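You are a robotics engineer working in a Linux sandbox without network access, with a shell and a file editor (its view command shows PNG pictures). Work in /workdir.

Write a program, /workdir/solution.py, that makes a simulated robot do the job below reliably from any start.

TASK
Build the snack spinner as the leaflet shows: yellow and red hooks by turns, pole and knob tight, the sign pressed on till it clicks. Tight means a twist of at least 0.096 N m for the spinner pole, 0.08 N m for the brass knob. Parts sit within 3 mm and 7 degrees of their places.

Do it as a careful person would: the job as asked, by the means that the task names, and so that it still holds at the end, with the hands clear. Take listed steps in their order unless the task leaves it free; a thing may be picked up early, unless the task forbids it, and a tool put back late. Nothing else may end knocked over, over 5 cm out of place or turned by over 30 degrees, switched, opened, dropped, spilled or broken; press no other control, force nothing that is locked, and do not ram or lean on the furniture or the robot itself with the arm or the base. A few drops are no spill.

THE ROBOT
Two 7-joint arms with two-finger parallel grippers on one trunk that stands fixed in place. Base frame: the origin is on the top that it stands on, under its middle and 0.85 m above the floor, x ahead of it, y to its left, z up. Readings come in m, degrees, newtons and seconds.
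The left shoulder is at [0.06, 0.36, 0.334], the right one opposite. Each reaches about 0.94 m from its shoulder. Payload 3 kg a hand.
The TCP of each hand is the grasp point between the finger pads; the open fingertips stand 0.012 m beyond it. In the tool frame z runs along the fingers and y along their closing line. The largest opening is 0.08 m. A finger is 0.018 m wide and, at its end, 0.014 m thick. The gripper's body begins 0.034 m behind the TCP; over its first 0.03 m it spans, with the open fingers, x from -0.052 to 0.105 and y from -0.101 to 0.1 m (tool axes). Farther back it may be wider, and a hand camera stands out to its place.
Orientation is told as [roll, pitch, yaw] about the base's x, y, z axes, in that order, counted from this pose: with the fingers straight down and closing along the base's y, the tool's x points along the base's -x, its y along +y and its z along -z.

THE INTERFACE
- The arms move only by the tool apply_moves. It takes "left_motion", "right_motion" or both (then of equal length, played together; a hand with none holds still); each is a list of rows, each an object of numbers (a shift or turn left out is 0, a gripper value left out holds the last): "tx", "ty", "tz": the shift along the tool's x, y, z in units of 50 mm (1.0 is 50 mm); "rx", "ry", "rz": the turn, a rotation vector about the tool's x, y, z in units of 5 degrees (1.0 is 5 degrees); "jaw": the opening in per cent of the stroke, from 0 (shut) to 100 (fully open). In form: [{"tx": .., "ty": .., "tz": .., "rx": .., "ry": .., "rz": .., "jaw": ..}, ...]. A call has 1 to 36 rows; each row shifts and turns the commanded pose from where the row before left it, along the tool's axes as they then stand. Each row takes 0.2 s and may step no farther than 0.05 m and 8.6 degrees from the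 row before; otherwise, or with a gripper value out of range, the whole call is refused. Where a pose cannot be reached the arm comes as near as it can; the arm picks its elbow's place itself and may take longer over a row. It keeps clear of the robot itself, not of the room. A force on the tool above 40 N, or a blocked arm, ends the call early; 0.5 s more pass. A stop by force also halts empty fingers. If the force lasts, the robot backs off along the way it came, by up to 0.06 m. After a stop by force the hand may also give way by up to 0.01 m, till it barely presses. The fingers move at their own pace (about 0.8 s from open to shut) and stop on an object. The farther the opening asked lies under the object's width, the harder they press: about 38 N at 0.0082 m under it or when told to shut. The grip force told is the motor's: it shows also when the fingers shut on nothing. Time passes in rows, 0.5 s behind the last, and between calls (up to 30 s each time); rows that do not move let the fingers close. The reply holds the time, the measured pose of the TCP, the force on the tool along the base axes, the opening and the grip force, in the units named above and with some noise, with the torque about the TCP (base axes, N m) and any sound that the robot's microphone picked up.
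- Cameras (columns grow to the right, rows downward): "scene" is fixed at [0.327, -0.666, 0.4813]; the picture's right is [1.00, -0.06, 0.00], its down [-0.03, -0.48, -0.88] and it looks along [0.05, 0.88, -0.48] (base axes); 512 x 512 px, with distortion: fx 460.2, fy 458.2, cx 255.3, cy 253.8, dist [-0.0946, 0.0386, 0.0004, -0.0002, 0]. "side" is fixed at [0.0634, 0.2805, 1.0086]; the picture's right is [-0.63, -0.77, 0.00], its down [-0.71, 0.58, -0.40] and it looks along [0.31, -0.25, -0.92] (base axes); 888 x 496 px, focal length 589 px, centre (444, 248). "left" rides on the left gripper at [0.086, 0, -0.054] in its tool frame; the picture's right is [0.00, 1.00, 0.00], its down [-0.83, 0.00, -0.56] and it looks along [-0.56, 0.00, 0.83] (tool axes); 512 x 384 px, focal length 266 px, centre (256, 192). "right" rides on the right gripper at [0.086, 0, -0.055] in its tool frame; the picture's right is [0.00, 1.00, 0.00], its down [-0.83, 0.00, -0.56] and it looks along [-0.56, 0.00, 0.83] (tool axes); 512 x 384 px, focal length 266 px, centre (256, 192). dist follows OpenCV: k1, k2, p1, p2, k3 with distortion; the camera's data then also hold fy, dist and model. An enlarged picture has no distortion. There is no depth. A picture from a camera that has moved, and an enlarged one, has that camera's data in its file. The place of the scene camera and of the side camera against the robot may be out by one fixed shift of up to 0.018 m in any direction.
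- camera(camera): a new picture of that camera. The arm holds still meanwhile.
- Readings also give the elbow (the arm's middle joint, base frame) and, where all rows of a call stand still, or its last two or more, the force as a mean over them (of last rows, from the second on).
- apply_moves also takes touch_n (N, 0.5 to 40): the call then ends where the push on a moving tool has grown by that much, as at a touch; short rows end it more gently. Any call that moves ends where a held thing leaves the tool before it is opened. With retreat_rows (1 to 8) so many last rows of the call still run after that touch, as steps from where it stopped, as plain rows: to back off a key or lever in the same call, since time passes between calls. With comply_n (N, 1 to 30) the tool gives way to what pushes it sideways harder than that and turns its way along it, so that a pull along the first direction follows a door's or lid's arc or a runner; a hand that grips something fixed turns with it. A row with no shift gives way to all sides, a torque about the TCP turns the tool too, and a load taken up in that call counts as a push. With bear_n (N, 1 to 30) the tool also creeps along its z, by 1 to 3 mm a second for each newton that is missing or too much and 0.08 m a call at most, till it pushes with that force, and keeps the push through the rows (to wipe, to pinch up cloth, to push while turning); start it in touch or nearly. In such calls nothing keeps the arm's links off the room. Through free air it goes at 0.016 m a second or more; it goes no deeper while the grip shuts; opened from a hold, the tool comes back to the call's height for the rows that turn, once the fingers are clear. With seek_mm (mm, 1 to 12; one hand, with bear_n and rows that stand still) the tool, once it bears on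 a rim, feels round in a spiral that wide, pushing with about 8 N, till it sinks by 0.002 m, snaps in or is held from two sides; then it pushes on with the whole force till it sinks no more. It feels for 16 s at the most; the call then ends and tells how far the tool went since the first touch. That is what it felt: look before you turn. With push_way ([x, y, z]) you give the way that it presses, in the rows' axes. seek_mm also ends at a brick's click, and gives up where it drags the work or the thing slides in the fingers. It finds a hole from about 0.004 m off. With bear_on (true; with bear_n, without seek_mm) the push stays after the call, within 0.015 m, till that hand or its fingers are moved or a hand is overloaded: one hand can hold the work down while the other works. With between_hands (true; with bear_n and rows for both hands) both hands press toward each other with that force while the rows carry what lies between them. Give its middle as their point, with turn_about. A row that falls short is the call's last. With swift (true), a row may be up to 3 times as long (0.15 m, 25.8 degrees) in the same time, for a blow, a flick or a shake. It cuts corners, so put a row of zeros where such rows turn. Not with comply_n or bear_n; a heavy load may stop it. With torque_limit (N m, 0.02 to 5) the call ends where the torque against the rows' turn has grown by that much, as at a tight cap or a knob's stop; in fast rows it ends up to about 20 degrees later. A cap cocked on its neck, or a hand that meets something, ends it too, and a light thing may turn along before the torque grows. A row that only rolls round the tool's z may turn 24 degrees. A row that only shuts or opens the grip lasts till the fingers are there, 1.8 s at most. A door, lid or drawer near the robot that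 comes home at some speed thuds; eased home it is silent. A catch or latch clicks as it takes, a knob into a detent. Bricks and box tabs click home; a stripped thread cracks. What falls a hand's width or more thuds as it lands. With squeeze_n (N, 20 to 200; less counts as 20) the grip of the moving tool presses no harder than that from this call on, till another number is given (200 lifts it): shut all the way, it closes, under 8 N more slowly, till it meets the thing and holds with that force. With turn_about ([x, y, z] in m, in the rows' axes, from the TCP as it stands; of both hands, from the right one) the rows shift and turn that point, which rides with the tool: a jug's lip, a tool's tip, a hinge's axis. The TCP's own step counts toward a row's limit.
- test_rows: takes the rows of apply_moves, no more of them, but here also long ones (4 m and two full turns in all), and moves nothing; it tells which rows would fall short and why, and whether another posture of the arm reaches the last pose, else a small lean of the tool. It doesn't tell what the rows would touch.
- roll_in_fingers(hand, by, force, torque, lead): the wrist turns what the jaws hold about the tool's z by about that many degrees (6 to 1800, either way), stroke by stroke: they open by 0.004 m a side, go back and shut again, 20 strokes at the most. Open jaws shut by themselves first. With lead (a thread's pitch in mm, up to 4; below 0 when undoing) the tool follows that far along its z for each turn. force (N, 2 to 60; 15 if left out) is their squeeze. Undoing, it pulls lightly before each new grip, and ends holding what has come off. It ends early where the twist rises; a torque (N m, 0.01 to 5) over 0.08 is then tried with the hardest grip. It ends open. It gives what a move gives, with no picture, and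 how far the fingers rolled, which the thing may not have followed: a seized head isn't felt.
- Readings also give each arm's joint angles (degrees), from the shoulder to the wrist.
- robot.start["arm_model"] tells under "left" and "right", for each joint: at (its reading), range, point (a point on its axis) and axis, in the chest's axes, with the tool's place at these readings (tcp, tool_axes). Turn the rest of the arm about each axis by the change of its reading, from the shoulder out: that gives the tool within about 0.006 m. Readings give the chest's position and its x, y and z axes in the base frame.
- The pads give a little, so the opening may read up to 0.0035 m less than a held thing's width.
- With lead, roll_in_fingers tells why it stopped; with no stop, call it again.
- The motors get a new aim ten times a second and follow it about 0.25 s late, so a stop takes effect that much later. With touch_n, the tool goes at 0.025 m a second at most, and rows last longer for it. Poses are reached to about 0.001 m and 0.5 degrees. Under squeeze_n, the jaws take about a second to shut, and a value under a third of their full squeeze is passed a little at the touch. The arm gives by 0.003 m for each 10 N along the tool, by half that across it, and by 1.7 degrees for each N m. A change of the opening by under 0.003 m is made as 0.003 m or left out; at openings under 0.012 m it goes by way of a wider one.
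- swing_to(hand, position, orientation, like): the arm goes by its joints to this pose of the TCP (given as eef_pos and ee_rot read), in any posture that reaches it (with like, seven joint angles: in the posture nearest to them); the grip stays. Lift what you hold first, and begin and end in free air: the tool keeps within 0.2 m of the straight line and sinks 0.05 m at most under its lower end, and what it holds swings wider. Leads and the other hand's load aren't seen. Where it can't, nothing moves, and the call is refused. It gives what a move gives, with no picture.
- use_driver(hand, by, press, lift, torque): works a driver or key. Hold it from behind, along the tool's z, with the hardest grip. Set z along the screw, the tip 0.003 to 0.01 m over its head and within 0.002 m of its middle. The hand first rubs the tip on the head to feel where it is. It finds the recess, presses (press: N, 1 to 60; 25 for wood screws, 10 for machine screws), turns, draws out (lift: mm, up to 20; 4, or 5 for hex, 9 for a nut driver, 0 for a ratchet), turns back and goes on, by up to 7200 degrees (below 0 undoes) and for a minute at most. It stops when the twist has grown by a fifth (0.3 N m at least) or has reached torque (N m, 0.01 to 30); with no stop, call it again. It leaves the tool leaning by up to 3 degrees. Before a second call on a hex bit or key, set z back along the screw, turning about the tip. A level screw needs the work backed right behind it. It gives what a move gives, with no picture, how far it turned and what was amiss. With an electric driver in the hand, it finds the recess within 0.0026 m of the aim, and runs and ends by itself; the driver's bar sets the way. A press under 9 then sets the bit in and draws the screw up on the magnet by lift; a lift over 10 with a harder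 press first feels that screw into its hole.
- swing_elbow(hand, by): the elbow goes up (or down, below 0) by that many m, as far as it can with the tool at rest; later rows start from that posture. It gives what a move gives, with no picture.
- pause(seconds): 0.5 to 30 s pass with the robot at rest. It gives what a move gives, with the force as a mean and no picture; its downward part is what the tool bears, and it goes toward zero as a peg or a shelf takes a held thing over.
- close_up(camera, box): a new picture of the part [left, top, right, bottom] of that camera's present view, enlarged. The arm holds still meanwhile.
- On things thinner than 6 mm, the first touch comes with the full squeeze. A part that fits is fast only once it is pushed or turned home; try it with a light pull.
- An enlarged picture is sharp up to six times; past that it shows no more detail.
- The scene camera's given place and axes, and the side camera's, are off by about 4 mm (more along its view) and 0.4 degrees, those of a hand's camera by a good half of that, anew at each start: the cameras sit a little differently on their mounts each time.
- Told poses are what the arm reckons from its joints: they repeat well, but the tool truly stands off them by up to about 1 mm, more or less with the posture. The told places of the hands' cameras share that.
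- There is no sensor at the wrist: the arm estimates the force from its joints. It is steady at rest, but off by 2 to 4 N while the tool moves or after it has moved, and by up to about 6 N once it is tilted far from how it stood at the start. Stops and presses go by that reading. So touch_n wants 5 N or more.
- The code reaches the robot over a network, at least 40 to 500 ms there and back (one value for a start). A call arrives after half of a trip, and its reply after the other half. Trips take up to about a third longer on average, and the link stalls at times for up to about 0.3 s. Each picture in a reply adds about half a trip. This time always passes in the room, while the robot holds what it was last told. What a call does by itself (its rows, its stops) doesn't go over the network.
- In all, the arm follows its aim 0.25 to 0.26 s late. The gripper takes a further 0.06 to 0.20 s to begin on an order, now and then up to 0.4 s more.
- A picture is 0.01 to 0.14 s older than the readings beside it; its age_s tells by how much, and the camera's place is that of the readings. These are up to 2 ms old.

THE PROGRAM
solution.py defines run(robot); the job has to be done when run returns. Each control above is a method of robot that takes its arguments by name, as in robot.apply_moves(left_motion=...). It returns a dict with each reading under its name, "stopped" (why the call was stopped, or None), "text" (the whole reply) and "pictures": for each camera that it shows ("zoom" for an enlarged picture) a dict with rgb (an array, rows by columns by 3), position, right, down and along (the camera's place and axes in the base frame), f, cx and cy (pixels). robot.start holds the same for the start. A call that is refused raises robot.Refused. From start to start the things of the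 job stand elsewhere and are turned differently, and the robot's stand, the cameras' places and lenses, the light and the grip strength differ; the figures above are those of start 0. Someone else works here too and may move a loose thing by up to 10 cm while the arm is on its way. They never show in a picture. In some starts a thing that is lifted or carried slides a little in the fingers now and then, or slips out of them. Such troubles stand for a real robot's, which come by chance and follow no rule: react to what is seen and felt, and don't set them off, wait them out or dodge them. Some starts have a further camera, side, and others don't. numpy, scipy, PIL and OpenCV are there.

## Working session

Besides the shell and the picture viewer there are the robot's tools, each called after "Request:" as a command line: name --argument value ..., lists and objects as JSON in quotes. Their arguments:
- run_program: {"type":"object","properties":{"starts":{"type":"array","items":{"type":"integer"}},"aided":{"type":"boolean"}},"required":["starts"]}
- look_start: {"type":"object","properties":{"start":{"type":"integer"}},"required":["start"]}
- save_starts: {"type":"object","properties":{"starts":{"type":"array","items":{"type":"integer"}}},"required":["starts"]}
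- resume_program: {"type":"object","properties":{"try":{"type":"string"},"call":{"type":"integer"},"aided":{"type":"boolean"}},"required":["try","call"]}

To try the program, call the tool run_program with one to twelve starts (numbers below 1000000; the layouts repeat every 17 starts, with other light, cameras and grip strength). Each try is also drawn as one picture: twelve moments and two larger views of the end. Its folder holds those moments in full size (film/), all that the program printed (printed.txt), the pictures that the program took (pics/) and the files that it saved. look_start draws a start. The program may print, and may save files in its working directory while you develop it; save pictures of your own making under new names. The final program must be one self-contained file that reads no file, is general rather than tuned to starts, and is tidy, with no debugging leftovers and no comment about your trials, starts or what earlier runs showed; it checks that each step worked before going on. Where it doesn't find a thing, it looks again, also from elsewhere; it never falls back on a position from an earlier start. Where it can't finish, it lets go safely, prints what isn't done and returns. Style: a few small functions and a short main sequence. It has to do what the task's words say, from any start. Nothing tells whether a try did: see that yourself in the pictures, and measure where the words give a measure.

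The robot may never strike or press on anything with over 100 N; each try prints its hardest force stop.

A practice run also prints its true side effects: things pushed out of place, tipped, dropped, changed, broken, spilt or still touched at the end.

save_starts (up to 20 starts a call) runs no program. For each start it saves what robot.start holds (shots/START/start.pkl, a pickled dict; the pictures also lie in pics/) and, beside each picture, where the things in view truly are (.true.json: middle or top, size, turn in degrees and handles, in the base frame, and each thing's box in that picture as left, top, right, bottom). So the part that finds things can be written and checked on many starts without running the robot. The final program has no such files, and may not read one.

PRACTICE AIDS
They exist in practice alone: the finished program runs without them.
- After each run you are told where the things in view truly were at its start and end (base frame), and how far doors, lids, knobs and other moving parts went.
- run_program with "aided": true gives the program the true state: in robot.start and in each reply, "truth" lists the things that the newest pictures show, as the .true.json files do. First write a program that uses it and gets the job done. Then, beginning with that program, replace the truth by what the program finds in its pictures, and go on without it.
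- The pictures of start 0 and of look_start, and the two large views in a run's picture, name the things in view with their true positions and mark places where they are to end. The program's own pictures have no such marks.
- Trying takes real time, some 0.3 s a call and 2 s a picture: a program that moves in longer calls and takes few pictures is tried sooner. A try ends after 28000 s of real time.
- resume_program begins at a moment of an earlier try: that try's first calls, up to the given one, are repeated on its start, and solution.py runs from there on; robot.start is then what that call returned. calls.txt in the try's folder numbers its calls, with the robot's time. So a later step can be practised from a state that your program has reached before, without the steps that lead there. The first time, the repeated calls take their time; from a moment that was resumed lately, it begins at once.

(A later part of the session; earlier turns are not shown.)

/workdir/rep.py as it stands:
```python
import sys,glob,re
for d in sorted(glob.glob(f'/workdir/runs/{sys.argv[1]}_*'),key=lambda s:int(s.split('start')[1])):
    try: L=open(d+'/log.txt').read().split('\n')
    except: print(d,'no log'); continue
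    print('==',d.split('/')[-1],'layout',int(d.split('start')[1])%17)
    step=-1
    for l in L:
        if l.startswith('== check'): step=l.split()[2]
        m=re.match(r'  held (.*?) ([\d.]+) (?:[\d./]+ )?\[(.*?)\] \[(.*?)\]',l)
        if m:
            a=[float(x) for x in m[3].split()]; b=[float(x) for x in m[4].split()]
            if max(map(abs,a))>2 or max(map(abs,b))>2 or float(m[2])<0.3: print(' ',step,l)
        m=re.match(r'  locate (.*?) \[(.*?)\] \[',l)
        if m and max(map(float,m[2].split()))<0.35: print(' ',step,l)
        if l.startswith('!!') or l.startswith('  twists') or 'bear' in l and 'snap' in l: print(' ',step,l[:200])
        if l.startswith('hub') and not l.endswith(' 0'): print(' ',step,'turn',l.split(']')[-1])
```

View /tmp/m.png

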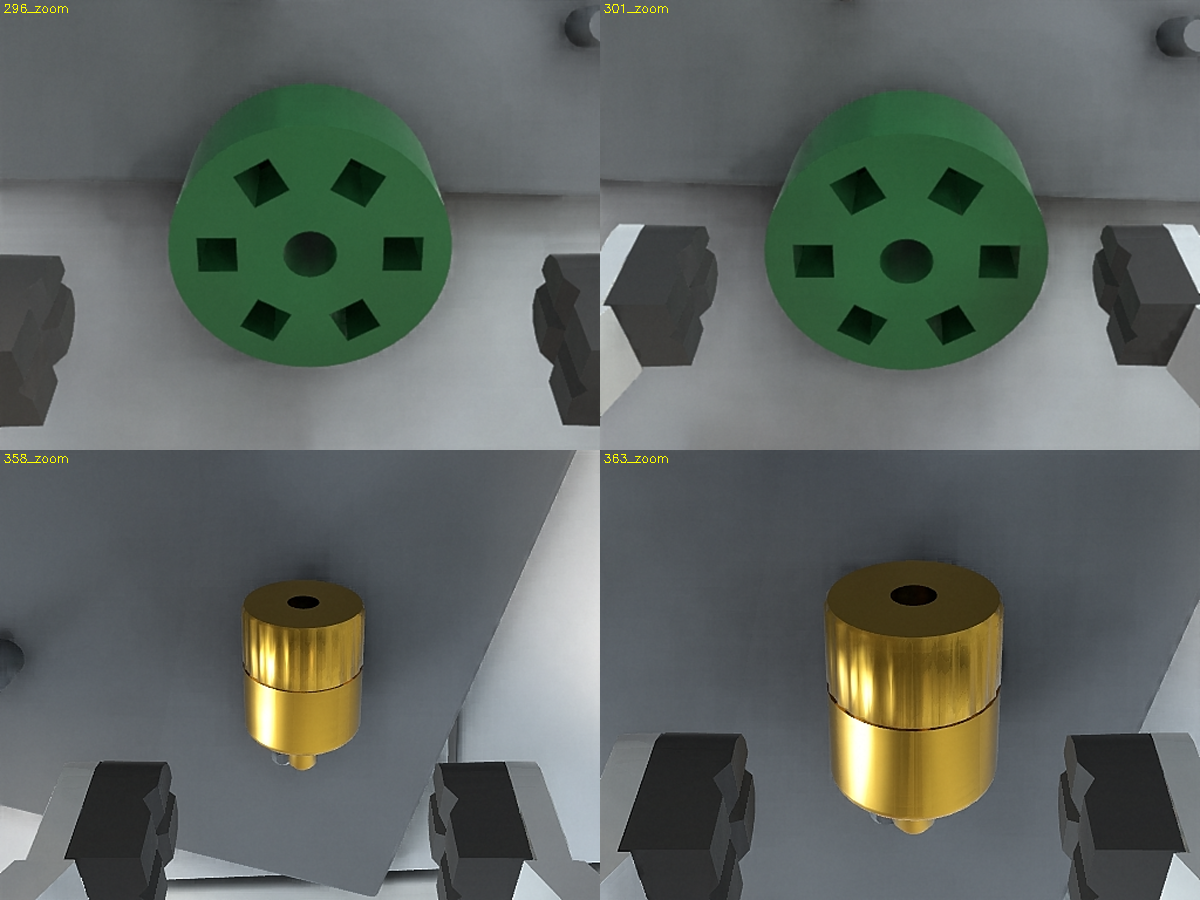

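Request:
run_program --starts '[79,80,81,82,84,85,86,89,90,92,100]'

```text
start 79: the program ran to its end; ended at 1485 s after 1002 calls; force stops 0; side effects: none; picture: runs/067_start79/film.png
truly, at the start (base frame, m): spinner foot middle [0.282, 0.115, 0.018], turned -160.0 degrees; bearing ring middle [0.293, -0.111, 0.014], turned -5.0 degrees; spinner hub middle [0.351, -0.097, 0.021], turned -95.0 degrees; yellow hook middle [0.254, 0.357, 0.023], turned -94.0 degrees; yellow hook middle [0.294, 0.354, 0.023], turned -94.0 degrees; red hook middle [0.334, 0.352, 0.023], turned -94.0 degrees; red hook middle [0.374, 0.349, 0.023], turned -94.0 degrees; yellow hook middle [0.414, 0.346, 0.023], turned -94.0 degrees; red hook middle [0.454, 0.343, 0.023], turned -94.0 degrees; spinner pole middle [0.375, -0.169, 0.106], turned -95.0 degrees; brass knob middle [0.281, -0.056, 0.023], turned -76.0 degrees; snack sign middle [0.439, -0.13, 0.042], turned -95.0 degrees; spinner leaflet middle [0.607, 0.059, 0.133], turned -89.0 degrees; hook board middle [0.354, 0.346, 0.011], turned -94.0 degrees; crown cap middle [0.49, -0.343, 0.273], turned -52.0 degrees; right curtain middle [0.176, 0.723, 0.359], slid to 0.6446 (shut 0.0, open 0.806)
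truly, at the end (base frame, m): spinner foot middle [0.282, 0.115, 0.018], turned -160.0 degrees; bearing ring middle [0.282, 0.115, 0.176], turned 33.0 degrees; spinner hub middle [0.282, 0.114, 0.191], turned -77.0 degrees; yellow hook middle [0.23, 0.067, 0.202], turned -137.0 degrees; yellow hook middle [0.266, 0.183, 0.202], turned 103.0 degrees; red hook middle [0.297, 0.046, 0.202], turned -77.0 degrees; red hook middle [0.215, 0.135, 0.202], turned 163.0 degrees; yellow hook middle [0.349, 0.093, 0.202], turned -17.0 degrees; red hook middle [0.334, 0.162, 0.202], turned 43.0 degrees; spinner pole middle [0.282, 0.115, 0.118], turned -21.0 degrees; brass knob middle [0.282, 0.115, 0.224], turned -55.0 degrees; snack sign middle [0.282, 0.115, 0.266], turned -77.0 degrees; crown cap middle [0.392, -0.351, 0.273], turned -76.0 degrees; crown cap middle [0.421, -0.485, 0.273], turned -98.0 degrees; crown cap middle [0.49, -0.343, 0.273], turned -52.0 degrees; crown cap middle [0.513, -0.463, 0.273], turned -112.0 degrees
truly, parts that move: right curtain slides from 0 (shut) to 806 (open) mm: 644.6 at the start, 644.6 to 644.6 on the way, 644.6 at the end; ring pull turns from 0 (shut) to 85 (open) degrees: -0 at the start, -0 to -0 on the way, -0 at the end
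DONE

start 80: the program ran to its end; ended at 1804 s after 1195 calls; force stops 0; side effects: none; picture: runs/067_start80/film.png
truly, at the start (base frame, m): spinner foot middle [0.37, 0.094, 0.018], turned -23.0 degrees; bearing ring middle [0.248, -0.051, 0.004], turned 32.0 degrees; spinner hub middle [0.348, -0.11, 0.021], turned 22.0 degrees; yellow hook middle [0.265, 0.36, 0.023], turned -95.0 degrees; yellow hook middle [0.305, 0.357, 0.023], turned -95.0 degrees; red hook middle [0.344, 0.354, 0.023], turned -95.0 degrees; red hook middle [0.384, 0.35, 0.023], turned -95.0 degrees; yellow hook middle [0.424, 0.347, 0.023], turned -95.0 degrees; red hook middle [0.464, 0.344, 0.023], turned -95.0 degrees; spinner pole middle [0.366, -0.222, 0.106], turned -98.0 degrees; brass knob middle [0.289, -0.207, 0.023], turned 50.0 degrees; snack sign middle [0.431, -0.185, 0.042], turned -98.0 degrees; spinner leaflet middle [0.63, 0.058, 0.133], turned -88.0 degrees; right curtain middle [0.176, 0.723, 0.359], slid to 0.6446 (shut 0.0, open 0.806); hook board middle [0.364, 0.348, 0.011], turned -95.0 degrees; bean packet middle [0.18, 0.59, 0.06], turned -90.0 degrees
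truly, at the end (base frame, m): spinner foot middle [0.37, 0.094, 0.018], turned -23.0 degrees; bearing ring middle [0.37, 0.094, 0.176], turned -90.0 degrees; spinner hub middle [0.37, 0.094, 0.191], turned -105.0 degrees; yellow hook middle [0.388, 0.162, 0.202], turned 75.0 degrees; yellow hook middle [0.42, 0.044, 0.202], turned -45.0 degrees; red hook middle [0.438, 0.112, 0.202], turned 15.0 degrees; red hook middle [0.352, 0.026, 0.202], turned -105.0 degrees; yellow hook middle [0.302, 0.076, 0.202], turned -165.0 degrees; red hook middle [0.321, 0.144, 0.202], turned 135.0 degrees; spinner pole middle [0.37, 0.094, 0.118], turned -65.0 degrees; brass knob middle [0.37, 0.094, 0.224], turned -145.0 degrees; snack sign middle [0.37, 0.094, 0.266], turned -105.0 degrees; crown cap middle [0.392, -0.351, 0.273], turned -76.0 degrees; crown cap middle [0.421, -0.485, 0.273], turned -98.0 degrees; crown cap middle [0.49, -0.343, 0.273], turned -52.0 degrees; crown cap middle [0.513, -0.463, 0.273], turned -112.0 degrees
truly, parts that move: right curtain slides from 0 (shut) to 806 (open) mm: 644.6 at the start, 644.6 to 644.6 on the way, 644.6 at the end; ring pull turns from 0 (shut) to 85 (open) degrees: -0 at the start, -0 to -0 on the way, -0 at the end
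yellow hook: the yellow hook does not go on to the spinner
DONE

start 81: the program ran to its end; ended at 1428 s after 1035 calls; force stops 0; side effects: none; picture: runs/067_start81/film.png
truly, at the start (base frame, m): spinner foot middle [0.354, 0.152, 0.018], turned 176.0 degrees; bearing ring middle [0.484, -0.209, 0.004], turned 55.0 degrees; spinner hub middle [0.377, -0.067, 0.021], turned 171.0 degrees; yellow hook middle [0.245, 0.354, 0.023], turned -90.0 degrees; yellow hook middle [0.285, 0.354, 0.023], turned -90.0 degrees; red hook middle [0.325, 0.354, 0.023], turned -90.0 degrees; red hook middle [0.365, 0.354, 0.023], turned -90.0 degrees; yellow hook middle [0.405, 0.354, 0.023], turned -90.0 degrees; red hook middle [0.445, 0.354, 0.023], turned -90.0 degrees; spinner pole middle [0.375, -0.185, 0.106], turned -90.0 degrees; brass knob middle [0.155, -0.126, 0.013], turned -2.0 degrees; snack sign middle [0.435, -0.14, 0.042], turned -90.0 degrees; spinner leaflet middle [0.626, 0.029, 0.133], turned -91.0 degrees; right curtain middle [0.175, 0.723, 0.359], slid to 0.6446 (shut 0.0, open 0.806); crown cap middle [0.49, -0.343, 0.273], turned -52.0 degrees; hook board middle [0.345, 0.35, 0.011], turned -90.0 degrees
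truly, at the end (base frame, m): spinner foot middle [0.354, 0.152, 0.018], turned 176.0 degrees; spinner hub middle [0.354, 0.152, 0.191], turned -67.0 degrees; yellow hook middle [0.311, 0.096, 0.202], turned -127.0 degrees; yellow hook middle [0.423, 0.143, 0.202], turned -7.0 degrees; red hook middle [0.284, 0.161, 0.202], turned 173.0 degrees; red hook middle [0.381, 0.087, 0.202], turned -67.0 degrees; yellow hook middle [0.327, 0.217, 0.202], turned 113.0 degrees; red hook middle [0.396, 0.208, 0.202], turned 53.0 degrees; spinner pole middle [0.354, 0.152, 0.118], turned -30.0 degrees; brass knob middle [0.354, 0.152, 0.224], turned 105.0 degrees; snack sign middle [0.354, 0.152, 0.266], turned -67.0 degrees; crown cap middle [0.392, -0.351, 0.273], turned -76.0 degrees; crown cap middle [0.421, -0.485, 0.273], turned -98.0 degrees; crown cap middle [0.49, -0.343, 0.273], turned -52.0 degrees; crown cap middle [0.513, -0.463, 0.273], turned -112.0 degrees
truly, parts that move: right curtain slides from 0 (shut) to 806 (open) mm: 644.6 at the start, 644.6 to 644.6 on the way, 644.6 at the end; ring pull turns from 0 (shut) to 85 (open) degrees: -0 at the start, -0 to -0 on the way, -0 at the end
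DONE

start 82: the program ran to its end; ended at 1787 s after 1149 calls; force stops 0; side effects: none; picture: runs/067_start82/film.png
truly, at the start (base frame, m): spinner foot middle [0.301, 0.099, 0.018], turned 58.0 degrees; bearing ring middle [0.217, -0.138, 0.014], turned -66.0 degrees; spinner hub middle [0.365, -0.168, 0.021], turned 15.0 degrees; yellow hook middle [0.245, 0.354, 0.023], turned -90.0 degrees; yellow hook middle [0.285, 0.354, 0.023], turned -90.0 degrees; red hook middle [0.325, 0.354, 0.023], turned -90.0 degrees; red hook middle [0.365, 0.354, 0.023], turned -90.0 degrees; yellow hook middle [0.405, 0.354, 0.023], turned -90.0 degrees; red hook middle [0.445, 0.354, 0.023], turned -90.0 degrees; spinner pole middle [0.365, -0.229, 0.106], turned -86.0 degrees; brass knob middle [0.213, -0.2, 0.023], turned -131.0 degrees; snack sign middle [0.422, -0.18, 0.042], turned -86.0 degrees; spinner leaflet middle [0.593, 0.127, 0.133], turned -92.0 degrees; hook board middle [0.345, 0.35, 0.011], turned -90.0 degrees; right curtain middle [0.176, 0.723, 0.359], slid to 0.6446 (shut 0.0, open 0.806); bean packet middle [0.18, 0.59, 0.06], turned -90.0 degrees
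truly, at the end (base frame, m): spinner foot middle [0.301, 0.099, 0.018], turned 58.0 degrees; spinner hub middle [0.301, 0.098, 0.191], turned -116.0 degrees; yellow hook middle [0.27, 0.035, 0.202], turned -116.0 degrees; yellow hook middle [0.371, 0.103, 0.202], turned 4.0 degrees; red hook middle [0.34, 0.04, 0.202], turned -56.0 degrees; red hook middle [0.332, 0.161, 0.202], turned 64.0 degrees; yellow hook middle [0.262, 0.156, 0.202], turned 124.0 degrees; red hook middle [0.231, 0.093, 0.202], turned -176.0 degrees; spinner pole middle [0.301, 0.099, 0.118], turned 75.0 degrees; brass knob middle [0.301, 0.099, 0.224], turned -71.0 degrees; snack sign middle [0.301, 0.099, 0.266], turned -116.0 degrees; crown cap middle [0.392, -0.351, 0.273], turned -76.0 degrees; crown cap middle [0.421, -0.485, 0.273], turned -98.0 degrees; crown cap middle [0.49, -0.343, 0.273], turned -52.0 degrees; crown cap middle [0.513, -0.463, 0.273], turned -112.0 degrees
truly, parts that move: right curtain slides from 0 (shut) to 806 (open) mm: 644.6 at the start, 644.6 to 644.6 on the way, 644.6 at the end; ring pull turns from 0 (shut) to 85 (open) degrees: -0 at the start, -0 to -0 on the way, -0 at the end
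spinner pole: the spinner pole slipped out of the fingers
DONE

start 84: the program ran to its end; ended at 1635 s after 1089 calls; force stops 0; side effects: none; picture: runs/067_start84/film.png
truly, at the start (base frame, m): spinner foot middle [0.254, 0.105, 0.018], turned 8.0 degrees; bearing ring middle [0.223, -0.149, 0.014], turned 147.0 degrees; spinner hub middle [0.307, -0.098, 0.021], turned 14.0 degrees; yellow hook middle [0.245, 0.356, 0.023], turned -93.0 degrees; yellow hook middle [0.285, 0.354, 0.023], turned -93.0 degrees; red hook middle [0.325, 0.351, 0.023], turned -93.0 degrees; red hook middle [0.365, 0.349, 0.023], turned -93.0 degrees; yellow hook middle [0.405, 0.346, 0.023], turned -93.0 degrees; red hook middle [0.445, 0.344, 0.023], turned -93.0 degrees; spinner pole middle [0.362, -0.205, 0.106], turned -89.0 degrees; brass knob middle [0.287, -0.203, 0.023], turned -110.0 degrees; snack sign middle [0.421, -0.16, 0.042], turned -89.0 degrees; spinner leaflet middle [0.613, 0.071, 0.133], turned -83.0 degrees; hook board middle [0.345, 0.346, 0.011], turned -93.0 degrees; bean packet middle [0.18, 0.59, 0.06], turned -90.0 degrees; right curtain middle [0.176, 0.723, 0.359], slid to 0.6446 (shut 0.0, open 0.806)
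truly, at the end (base frame, m): spinner foot middle [0.253, 0.104, 0.018], turned 7.0 degrees; bearing ring middle [0.254, 0.104, 0.176], turned 36.0 degrees; spinner hub middle [0.253, 0.105, 0.191], turned -132.0 degrees; yellow hook middle [0.3, 0.157, 0.202], turned 48.0 degrees; yellow hook middle [0.185, 0.119, 0.202], turned 168.0 degrees; red hook middle [0.322, 0.09, 0.202], turned -12.0 degrees; red hook middle [0.232, 0.171, 0.202], turned 108.0 degrees; yellow hook middle [0.275, 0.038, 0.202], turned -72.0 degrees; red hook middle [0.206, 0.053, 0.202], turned -132.0 degrees; spinner pole middle [0.253, 0.104, 0.118], turned -75.0 degrees; brass knob middle [0.253, 0.104, 0.224], turned -15.0 degrees; snack sign middle [0.253, 0.104, 0.266], turned -12.0 degrees; crown cap middle [0.392, -0.351, 0.273], turned -76.0 degrees; crown cap middle [0.421, -0.485, 0.273], turned -98.0 degrees; crown cap middle [0.49, -0.343, 0.273], turned -52.0 degrees; crown cap middle [0.513, -0.463, 0.273], turned -112.0 degrees
truly, parts that move: right curtain slides from 0 (shut) to 806 (open) mm: 644.6 at the start, 644.6 to 644.6 on the way, 644.6 at the end; ring pull turns from 0 (shut) to 85 (open) degrees: -0 at the start, -0 to -0 on the way, -0 at the end
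DONE

start 85: the program ran to its end; ended at 1448 s after 996 calls; force stops 0; side effects: none; picture: runs/067_start85/film.png
truly, at the start (base frame, m): spinner foot middle [0.313, 0.119, 0.018], turned -63.0 degrees; bearing ring middle [0.206, -0.225, 0.004], turned 179.0 degrees; spinner hub middle [0.375, -0.047, 0.019], turned -83.0 degrees; yellow hook middle [0.245, 0.354, 0.023], turned -90.0 degrees; yellow hook middle [0.285, 0.354, 0.023], turned -90.0 degrees; red hook middle [0.325, 0.354, 0.023], turned -90.0 degrees; red hook middle [0.365, 0.354, 0.023], turned -90.0 degrees; yellow hook middle [0.405, 0.354, 0.023], turned -90.0 degrees; red hook middle [0.445, 0.354, 0.023], turned -90.0 degrees; spinner pole middle [0.392, -0.176, 0.106], turned -88.0 degrees; brass knob middle [0.23, 0.065, 0.013], turned 87.0 degrees; snack sign middle [0.45, -0.128, 0.042], turned -88.0 degrees; spinner leaflet middle [0.613, 0.038, 0.133], turned -94.0 degrees; hook board middle [0.345, 0.35, 0.011], turned -90.0 degrees; bean packet middle [0.18, 0.59, 0.06], turned -90.0 degrees; crown cap middle [0.49, -0.343, 0.273], turned -52.0 degrees
truly, at the end (base frame, m): spinner foot middle [0.313, 0.119, 0.018], turned -63.0 degrees; bearing ring middle [0.314, 0.119, 0.176], turned -115.0 degrees; spinner hub middle [0.314, 0.118, 0.191], turned 23.0 degrees; yellow hook middle [0.378, 0.146, 0.202], turned 23.0 degrees; yellow hook middle [0.257, 0.16, 0.202], turned 143.0 degrees; red hook middle [0.37, 0.076, 0.202], turned -37.0 degrees; red hook middle [0.249, 0.091, 0.202], turned -157.0 degrees; yellow hook middle [0.306, 0.049, 0.202], turned -97.0 degrees; red hook middle [0.322, 0.188, 0.202], turned 83.0 degrees; spinner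 pole middle [0.313, 0.119, 0.118], turned -12.0 degrees; brass knob middle [0.313, 0.119, 0.224], turned 170.0 degrees; snack sign middle [0.313, 0.119, 0.266], turned -97.0 degrees; crown cap middle [0.392, -0.351, 0.273], turned -76.0 degrees; crown cap middle [0.49, -0.343, 0.273], turned -52.0 degrees; crown cap middle [0.513, -0.463, 0.273], turned -112.0 degrees
truly, parts that move: ring pull turns from 0 (shut) to 85 (open) degrees: -0 at the start, -0 to -0 on the way, -0 at the end
DONE

start 86: the program ran to its end; ended at 1474 s after 1026 calls; force stops 0; side effects: none; picture: runs/067_start86/film.png
truly, at the start (base frame, m): spinner foot middle [0.318, 0.19, 0.018], turned -133.0 degrees; bearing ring middle [0.436, -0.129, 0.004], turned 89.0 degrees; spinner hub middle [0.354, -0.007, 0.021], turned -93.0 degrees; yellow hook middle [0.242, 0.452, 0.023], turned -89.0 degrees; yellow hook middle [0.282, 0.452, 0.023], turned -89.0 degrees; red hook middle [0.322, 0.453, 0.023], turned -89.0 degrees; red hook middle [0.362, 0.453, 0.023], turned -89.0 degrees; yellow hook middle [0.402, 0.454, 0.023], turned -89.0 degrees; red hook middle [0.442, 0.454, 0.023], turned -89.0 degrees; spinner pole middle [0.381, -0.078, 0.106], turned -93.0 degrees; brass knob middle [0.292, -0.096, 0.023], turned -43.0 degrees; snack sign middle [0.443, -0.036, 0.042], turned -93.0 degrees; spinner leaflet middle [0.638, 0.128, 0.133], turned -90.0 degrees; hook board middle [0.342, 0.449, 0.011], turned -89.0 degrees; crown cap middle [0.49, -0.243, 0.273], turned -52.0 degrees; bean packet middle [0.18, 0.69, 0.06], turned -90.0 degrees
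truly, at the end (base frame, m): spinner foot middle [0.318, 0.19, 0.018], turned -133.0 degrees; bearing ring middle [0.318, 0.19, 0.176], turned -150.0 degrees; spinner hub middle [0.318, 0.19, 0.191], turned -116.0 degrees; yellow hook middle [0.248, 0.186, 0.202], turned -176.0 degrees; yellow hook middle [0.35, 0.253, 0.202], turned 64.0 degrees; red hook middle [0.388, 0.195, 0.202], turned 4.0 degrees; red hook middle [0.279, 0.249, 0.202], turned 124.0 degrees; yellow hook middle [0.357, 0.132, 0.202], turned -56.0 degrees; red hook middle [0.287, 0.127, 0.202], turned -116.0 degrees; spinner pole middle [0.318, 0.19, 0.118], turned -31.0 degrees; brass knob middle [0.318, 0.19, 0.224], turned -10.0 degrees; snack sign middle [0.318, 0.19, 0.266], turned -116.0 degrees; crown cap middle [0.421, -0.385, 0.273], turned -98.0 degrees; crown cap middle [0.392, -0.251, 0.273], turned -76.0 degrees; crown cap middle [0.513, -0.363, 0.273], turned -112.0 degrees; crown cap middle [0.49, -0.243, 0.273], turned -52.0 degrees
truly, parts that move: ring pull turns from 0 (shut) to 85 (open) degrees: -0 at the start, -0 to -0 on the way, -0 at the end
hub: the hub slipped out of the fingers
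DONE

start 89: the program ran to its end; ended at 1358 s after 988 calls; force stops 0; side effects: none; picture: runs/067_start89/film.png
truly, at the start (base frame, m): spinner foot middle [0.362, 0.116, 0.018], turned -107.0 degrees; bearing ring middle [0.221, -0.169, 0.014], turned -156.0 degrees; spinner hub middle [0.203, -0.088, 0.017], turned 90.0 degrees; yellow hook middle [0.256, 0.337, 0.023], turned -78.0 degrees; yellow hook middle [0.295, 0.345, 0.023], turned -78.0 degrees; red hook middle [0.334, 0.354, 0.023], turned -78.0 degrees; red hook middle [0.373, 0.362, 0.023], turned -78.0 degrees; yellow hook middle [0.413, 0.371, 0.023], turned -78.0 degrees; red hook middle [0.452, 0.379, 0.023], turned -78.0 degrees; spinner pole middle [0.375, -0.185, 0.106], turned -90.0 degrees; brass knob middle [0.289, -0.17, 0.023], turned 116.0 degrees; snack sign middle [0.435, -0.14, 0.042], turned -90.0 degrees; spinner leaflet middle [0.626, 0.098, 0.133], turned -90.0 degrees; hook board middle [0.355, 0.354, 0.011], turned -78.0 degrees; pole board middle [0.345, -0.14, 0.011], turned -90.0 degrees; crown cap middle [0.49, -0.343, 0.273], turned -52.0 degrees
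truly, at the end (base frame, m): spinner foot middle [0.362, 0.116, 0.018], turned -107.0 degrees; bearing ring middle [0.362, 0.116, 0.176], turned -140.0 degrees; spinner hub middle [0.363, 0.115, 0.191], turned 74.0 degrees; yellow hook middle [0.411, 0.065, 0.202], turned -46.0 degrees; yellow hook middle [0.382, 0.183, 0.202], turned 74.0 degrees; red hook middle [0.344, 0.048, 0.202], turned -106.0 degrees; red hook middle [0.431, 0.132, 0.202], turned 14.0 degrees; yellow hook middle [0.295, 0.098, 0.202], turned -166.0 degrees; red hook middle [0.314, 0.165, 0.202], turned 134.0 degrees; spinner pole middle [0.362, 0.116, 0.118], turned -45.0 degrees; brass knob middle [0.362, 0.116, 0.224], turned -66.0 degrees; snack sign middle [0.362, 0.116, 0.266], turned -46.0 degrees; crown cap middle [0.392, -0.351, 0.273], turned -76.0 degrees; crown cap middle [0.421, -0.485, 0.273], turned -98.0 degrees; crown cap middle [0.49, -0.343, 0.273], turned -52.0 degrees; crown cap middle [0.513, -0.463, 0.273], turned -112.0 degrees
truly, parts that move: ring pull turns from 0 (shut) to 85 (open) degrees: -0 at the start, -0 to -0 on the way, -0 at the end; right curtain slides from 0 (shut) to 806 (open) mm: 644.6 at the start, 644.6 to 644.6 on the way, 644.6 at the end
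DONE

start 90: the program ran to its end; ended at 1666 s after 1132 calls; force stops 0; side effects: none; picture: runs/067_start90/film.png
truly, at the start (base frame, m): spinner foot middle [0.273, 0.144, 0.018], turned 2.0 degrees; bearing ring middle [0.222, -0.131, 0.014], turned -147.0 degrees; spinner hub middle [0.326, -0.095, 0.019], turned 64.0 degrees; yellow hook middle [0.25, 0.355, 0.023], turned -90.0 degrees; yellow hook middle [0.29, 0.356, 0.023], turned -90.0 degrees; red hook middle [0.33, 0.356, 0.023], turned -90.0 degrees; red hook middle [0.37, 0.356, 0.023], turned -90.0 degrees; yellow hook middle [0.41, 0.356, 0.023], turned -90.0 degrees; red hook middle [0.45, 0.356, 0.023], turned -90.0 degrees; spinner pole middle [0.372, -0.218, 0.106], turned -85.0 degrees; brass knob middle [0.092, -0.206, 0.013], turned -12.0 degrees; snack sign middle [0.428, -0.168, 0.042], turned -85.0 degrees; spinner leaflet middle [0.628, 0.091, 0.133], turned -90.0 degrees; right curtain middle [0.176, 0.723, 0.359], slid to 0.6446 (shut 0.0, open 0.806); hook board middle [0.35, 0.352, 0.011], turned -90.0 degrees; bean packet middle [0.18, 0.59, 0.06], turned -90.0 degrees
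truly, at the end (base frame, m): spinner foot middle [0.273, 0.144, 0.018], turned 2.0 degrees; bearing ring middle [0.273, 0.144, 0.176], turned 118.0 degrees; spinner hub middle [0.273, 0.144, 0.191], turned 22.0 degrees; yellow hook middle [0.208, 0.118, 0.202], turned -158.0 degrees; yellow hook middle [0.283, 0.213, 0.202], turned 82.0 degrees; red hook middle [0.264, 0.075, 0.202], turned -98.0 degrees; red hook middle [0.218, 0.187, 0.202], turned 142.0 degrees; yellow hook middle [0.329, 0.101, 0.202], turned -38.0 degrees; red hook middle [0.338, 0.17, 0.202], turned 22.0 degrees; spinner pole middle [0.273, 0.144, 0.118], turned 96.0 degrees; brass knob middle [0.273, 0.144, 0.224], turned 50.0 degrees; snack sign middle [0.273, 0.144, 0.266], turned -98.0 degrees; crown cap middle [0.392, -0.351, 0.273], turned -76.0 degrees; crown cap middle [0.421, -0.485, 0.273], turned -98.0 degrees; crown cap middle [0.49, -0.343, 0.273], turned -52.0 degrees; crown cap middle [0.513, -0.463, 0.273], turned -112.0 degrees
truly, parts that move: right curtain slides from 0 (shut) to 806 (open) mm: 644.6 at the start, 644.6 to 644.6 on the way, 644.6 at the end; ring pull turns from 0 (shut) to 85 (open) degrees: -0 at the start, -0 to -0 on the way, -0 at the end
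hub: the hub slipped out of the fingers
DONE

start 92: the program ran to its end; ended at 1522 s after 1026 calls; force stops 0; side effects: none; picture: runs/067_start92/film.png
truly, at the start (base frame, m): spinner foot middle [0.258, 0.218, 0.018], turned -128.0 degrees; bearing ring middle [0.42, 0.04, 0.004], turned -160.0 degrees; spinner hub middle [0.325, -0.119, 0.021], turned -16.0 degrees; yellow hook middle [0.263, 0.446, 0.023], turned -82.0 degrees; yellow hook middle [0.303, 0.451, 0.023], turned -82.0 degrees; red hook middle [0.342, 0.457, 0.023], turned -82.0 degrees; red hook middle [0.382, 0.462, 0.023], turned -82.0 degrees; yellow hook middle [0.422, 0.467, 0.023], turned -82.0 degrees; red hook middle [0.461, 0.472, 0.023], turned -82.0 degrees; spinner pole middle [0.387, -0.125, 0.106], turned -92.0 degrees; brass knob middle [0.259, -0.014, 0.023], turned 169.0 degrees; snack sign middle [0.449, -0.083, 0.042], turned -92.0 degrees; spinner leaflet middle [0.634, 0.208, 0.133], turned -88.0 degrees; crown cap middle [0.49, -0.243, 0.273], turned -52.0 degrees; pole board middle [0.359, -0.079, 0.011], turned -92.0 degrees; crown cap middle [0.392, -0.251, 0.273], turned -76.0 degrees
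truly, at the end (base frame, m): spinner foot middle [0.258, 0.218, 0.018], turned -128.0 degrees; bearing ring middle [0.259, 0.218, 0.176], turned -126.0 degrees; spinner hub middle [0.258, 0.218, 0.191], turned 10.0 degrees; yellow hook middle [0.282, 0.284, 0.202], turned 70.0 degrees; yellow hook middle [0.304, 0.165, 0.202], turned -50.0 degrees; red hook middle [0.213, 0.272, 0.202], turned 130.0 degrees; red hook middle [0.327, 0.231, 0.202], turned 10.0 degrees; yellow hook middle [0.189, 0.206, 0.202], turned -170.0 degrees; red hook middle [0.235, 0.152, 0.202], turned -110.0 degrees; spinner pole middle [0.258, 0.218, 0.118], turned -138.0 degrees; brass knob middle [0.258, 0.218, 0.224], turned -22.0 degrees; snack sign middle [0.258, 0.218, 0.266], turned -170.0 degrees; crown cap middle [0.421, -0.385, 0.273], turned -98.0 degrees; crown cap middle [0.392, -0.251, 0.273], turned -76.0 degrees; crown cap middle [0.513, -0.363, 0.273], turned -112.0 degrees; crown cap middle [0.49, -0.243, 0.273], turned -52.0 degrees
truly, parts that move: ring pull turns from 0 (shut) to 85 (open) degrees: -0 at the start, -0 to -0 on the way, -0 at the end
DONE

start 100: the program ran to its end; ended at 1536 s after 958 calls; force stops 0; side effects: none; picture: runs/067_start100/film.png
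truly, at the start (base frame, m): spinner foot middle [0.301, 0.13, 0.018], turned -178.0 degrees; bearing ring middle [0.464, -0.165, 0.01], turned -122.0 degrees; spinner hub middle [0.357, -0.055, 0.017], turned -41.0 degrees; yellow hook middle [0.258, 0.363, 0.023], turned -92.0 degrees; yellow hook middle [0.298, 0.361, 0.023], turned -92.0 degrees; red hook middle [0.338, 0.36, 0.023], turned -92.0 degrees; red hook middle [0.378, 0.359, 0.023], turned -92.0 degrees; yellow hook middle [0.418, 0.357, 0.023], turned -92.0 degrees; red hook middle [0.458, 0.356, 0.023], turned -92.0 degrees; spinner pole middle [0.361, -0.192, 0.106], turned -93.0 degrees; brass knob middle [0.163, -0.01, 0.013], turned -44.0 degrees; snack sign middle [0.424, -0.15, 0.042], turned -93.0 degrees; spinner leaflet middle [0.627, 0.13, 0.133], turned -86.0 degrees; right curtain middle [0.176, 0.723, 0.359], slid to 0.6446 (shut 0.0, open 0.806); hook board middle [0.358, 0.355, 0.011], turned -92.0 degrees; pole board middle [0.334, -0.145, 0.011], turned -93.0 degrees
truly, at the end (base frame, m): spinner foot middle [0.301, 0.13, 0.018], turned -178.0 degrees; spinner hub middle [0.302, 0.13, 0.191], turned -27.0 degrees; yellow hook middle [0.306, 0.059, 0.202], turned -87.0 degrees; yellow hook middle [0.239, 0.161, 0.202], turned 153.0 degrees; red hook middle [0.364, 0.098, 0.202], turned -27.0 degrees; red hook middle [0.243, 0.091, 0.202], turned -147.0 degrees; yellow hook middle [0.361, 0.168, 0.202], turned 33.0 degrees; red hook middle [0.298, 0.2, 0.202], turned 93.0 degrees; spinner pole middle [0.301, 0.13, 0.118], turned 89.0 degrees; brass knob middle [0.301, 0.13, 0.224], turned 36.0 degrees; snack sign middle [0.301, 0.13, 0.266], turned -147.0 degrees; crown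 cap middle [0.392, -0.351, 0.273], turned -76.0 degrees; crown cap middle [0.421, -0.485, 0.273], turned -98.0 degrees; crown cap middle [0.49, -0.343, 0.273], turned -52.0 degrees; crown cap middle [0.513, -0.463, 0.273], turned -112.0 degrees
truly, parts that move: right curtain slides from 0 (shut) to 806 (open) mm: 644.6 at the start, 644.6 to 644.6 on the way, 644.6 at the end; ring pull turns from 0 (shut) to 85 (open) degrees: -0 at the start, -0 to -0 on the way, -0 at the end
DONE
```

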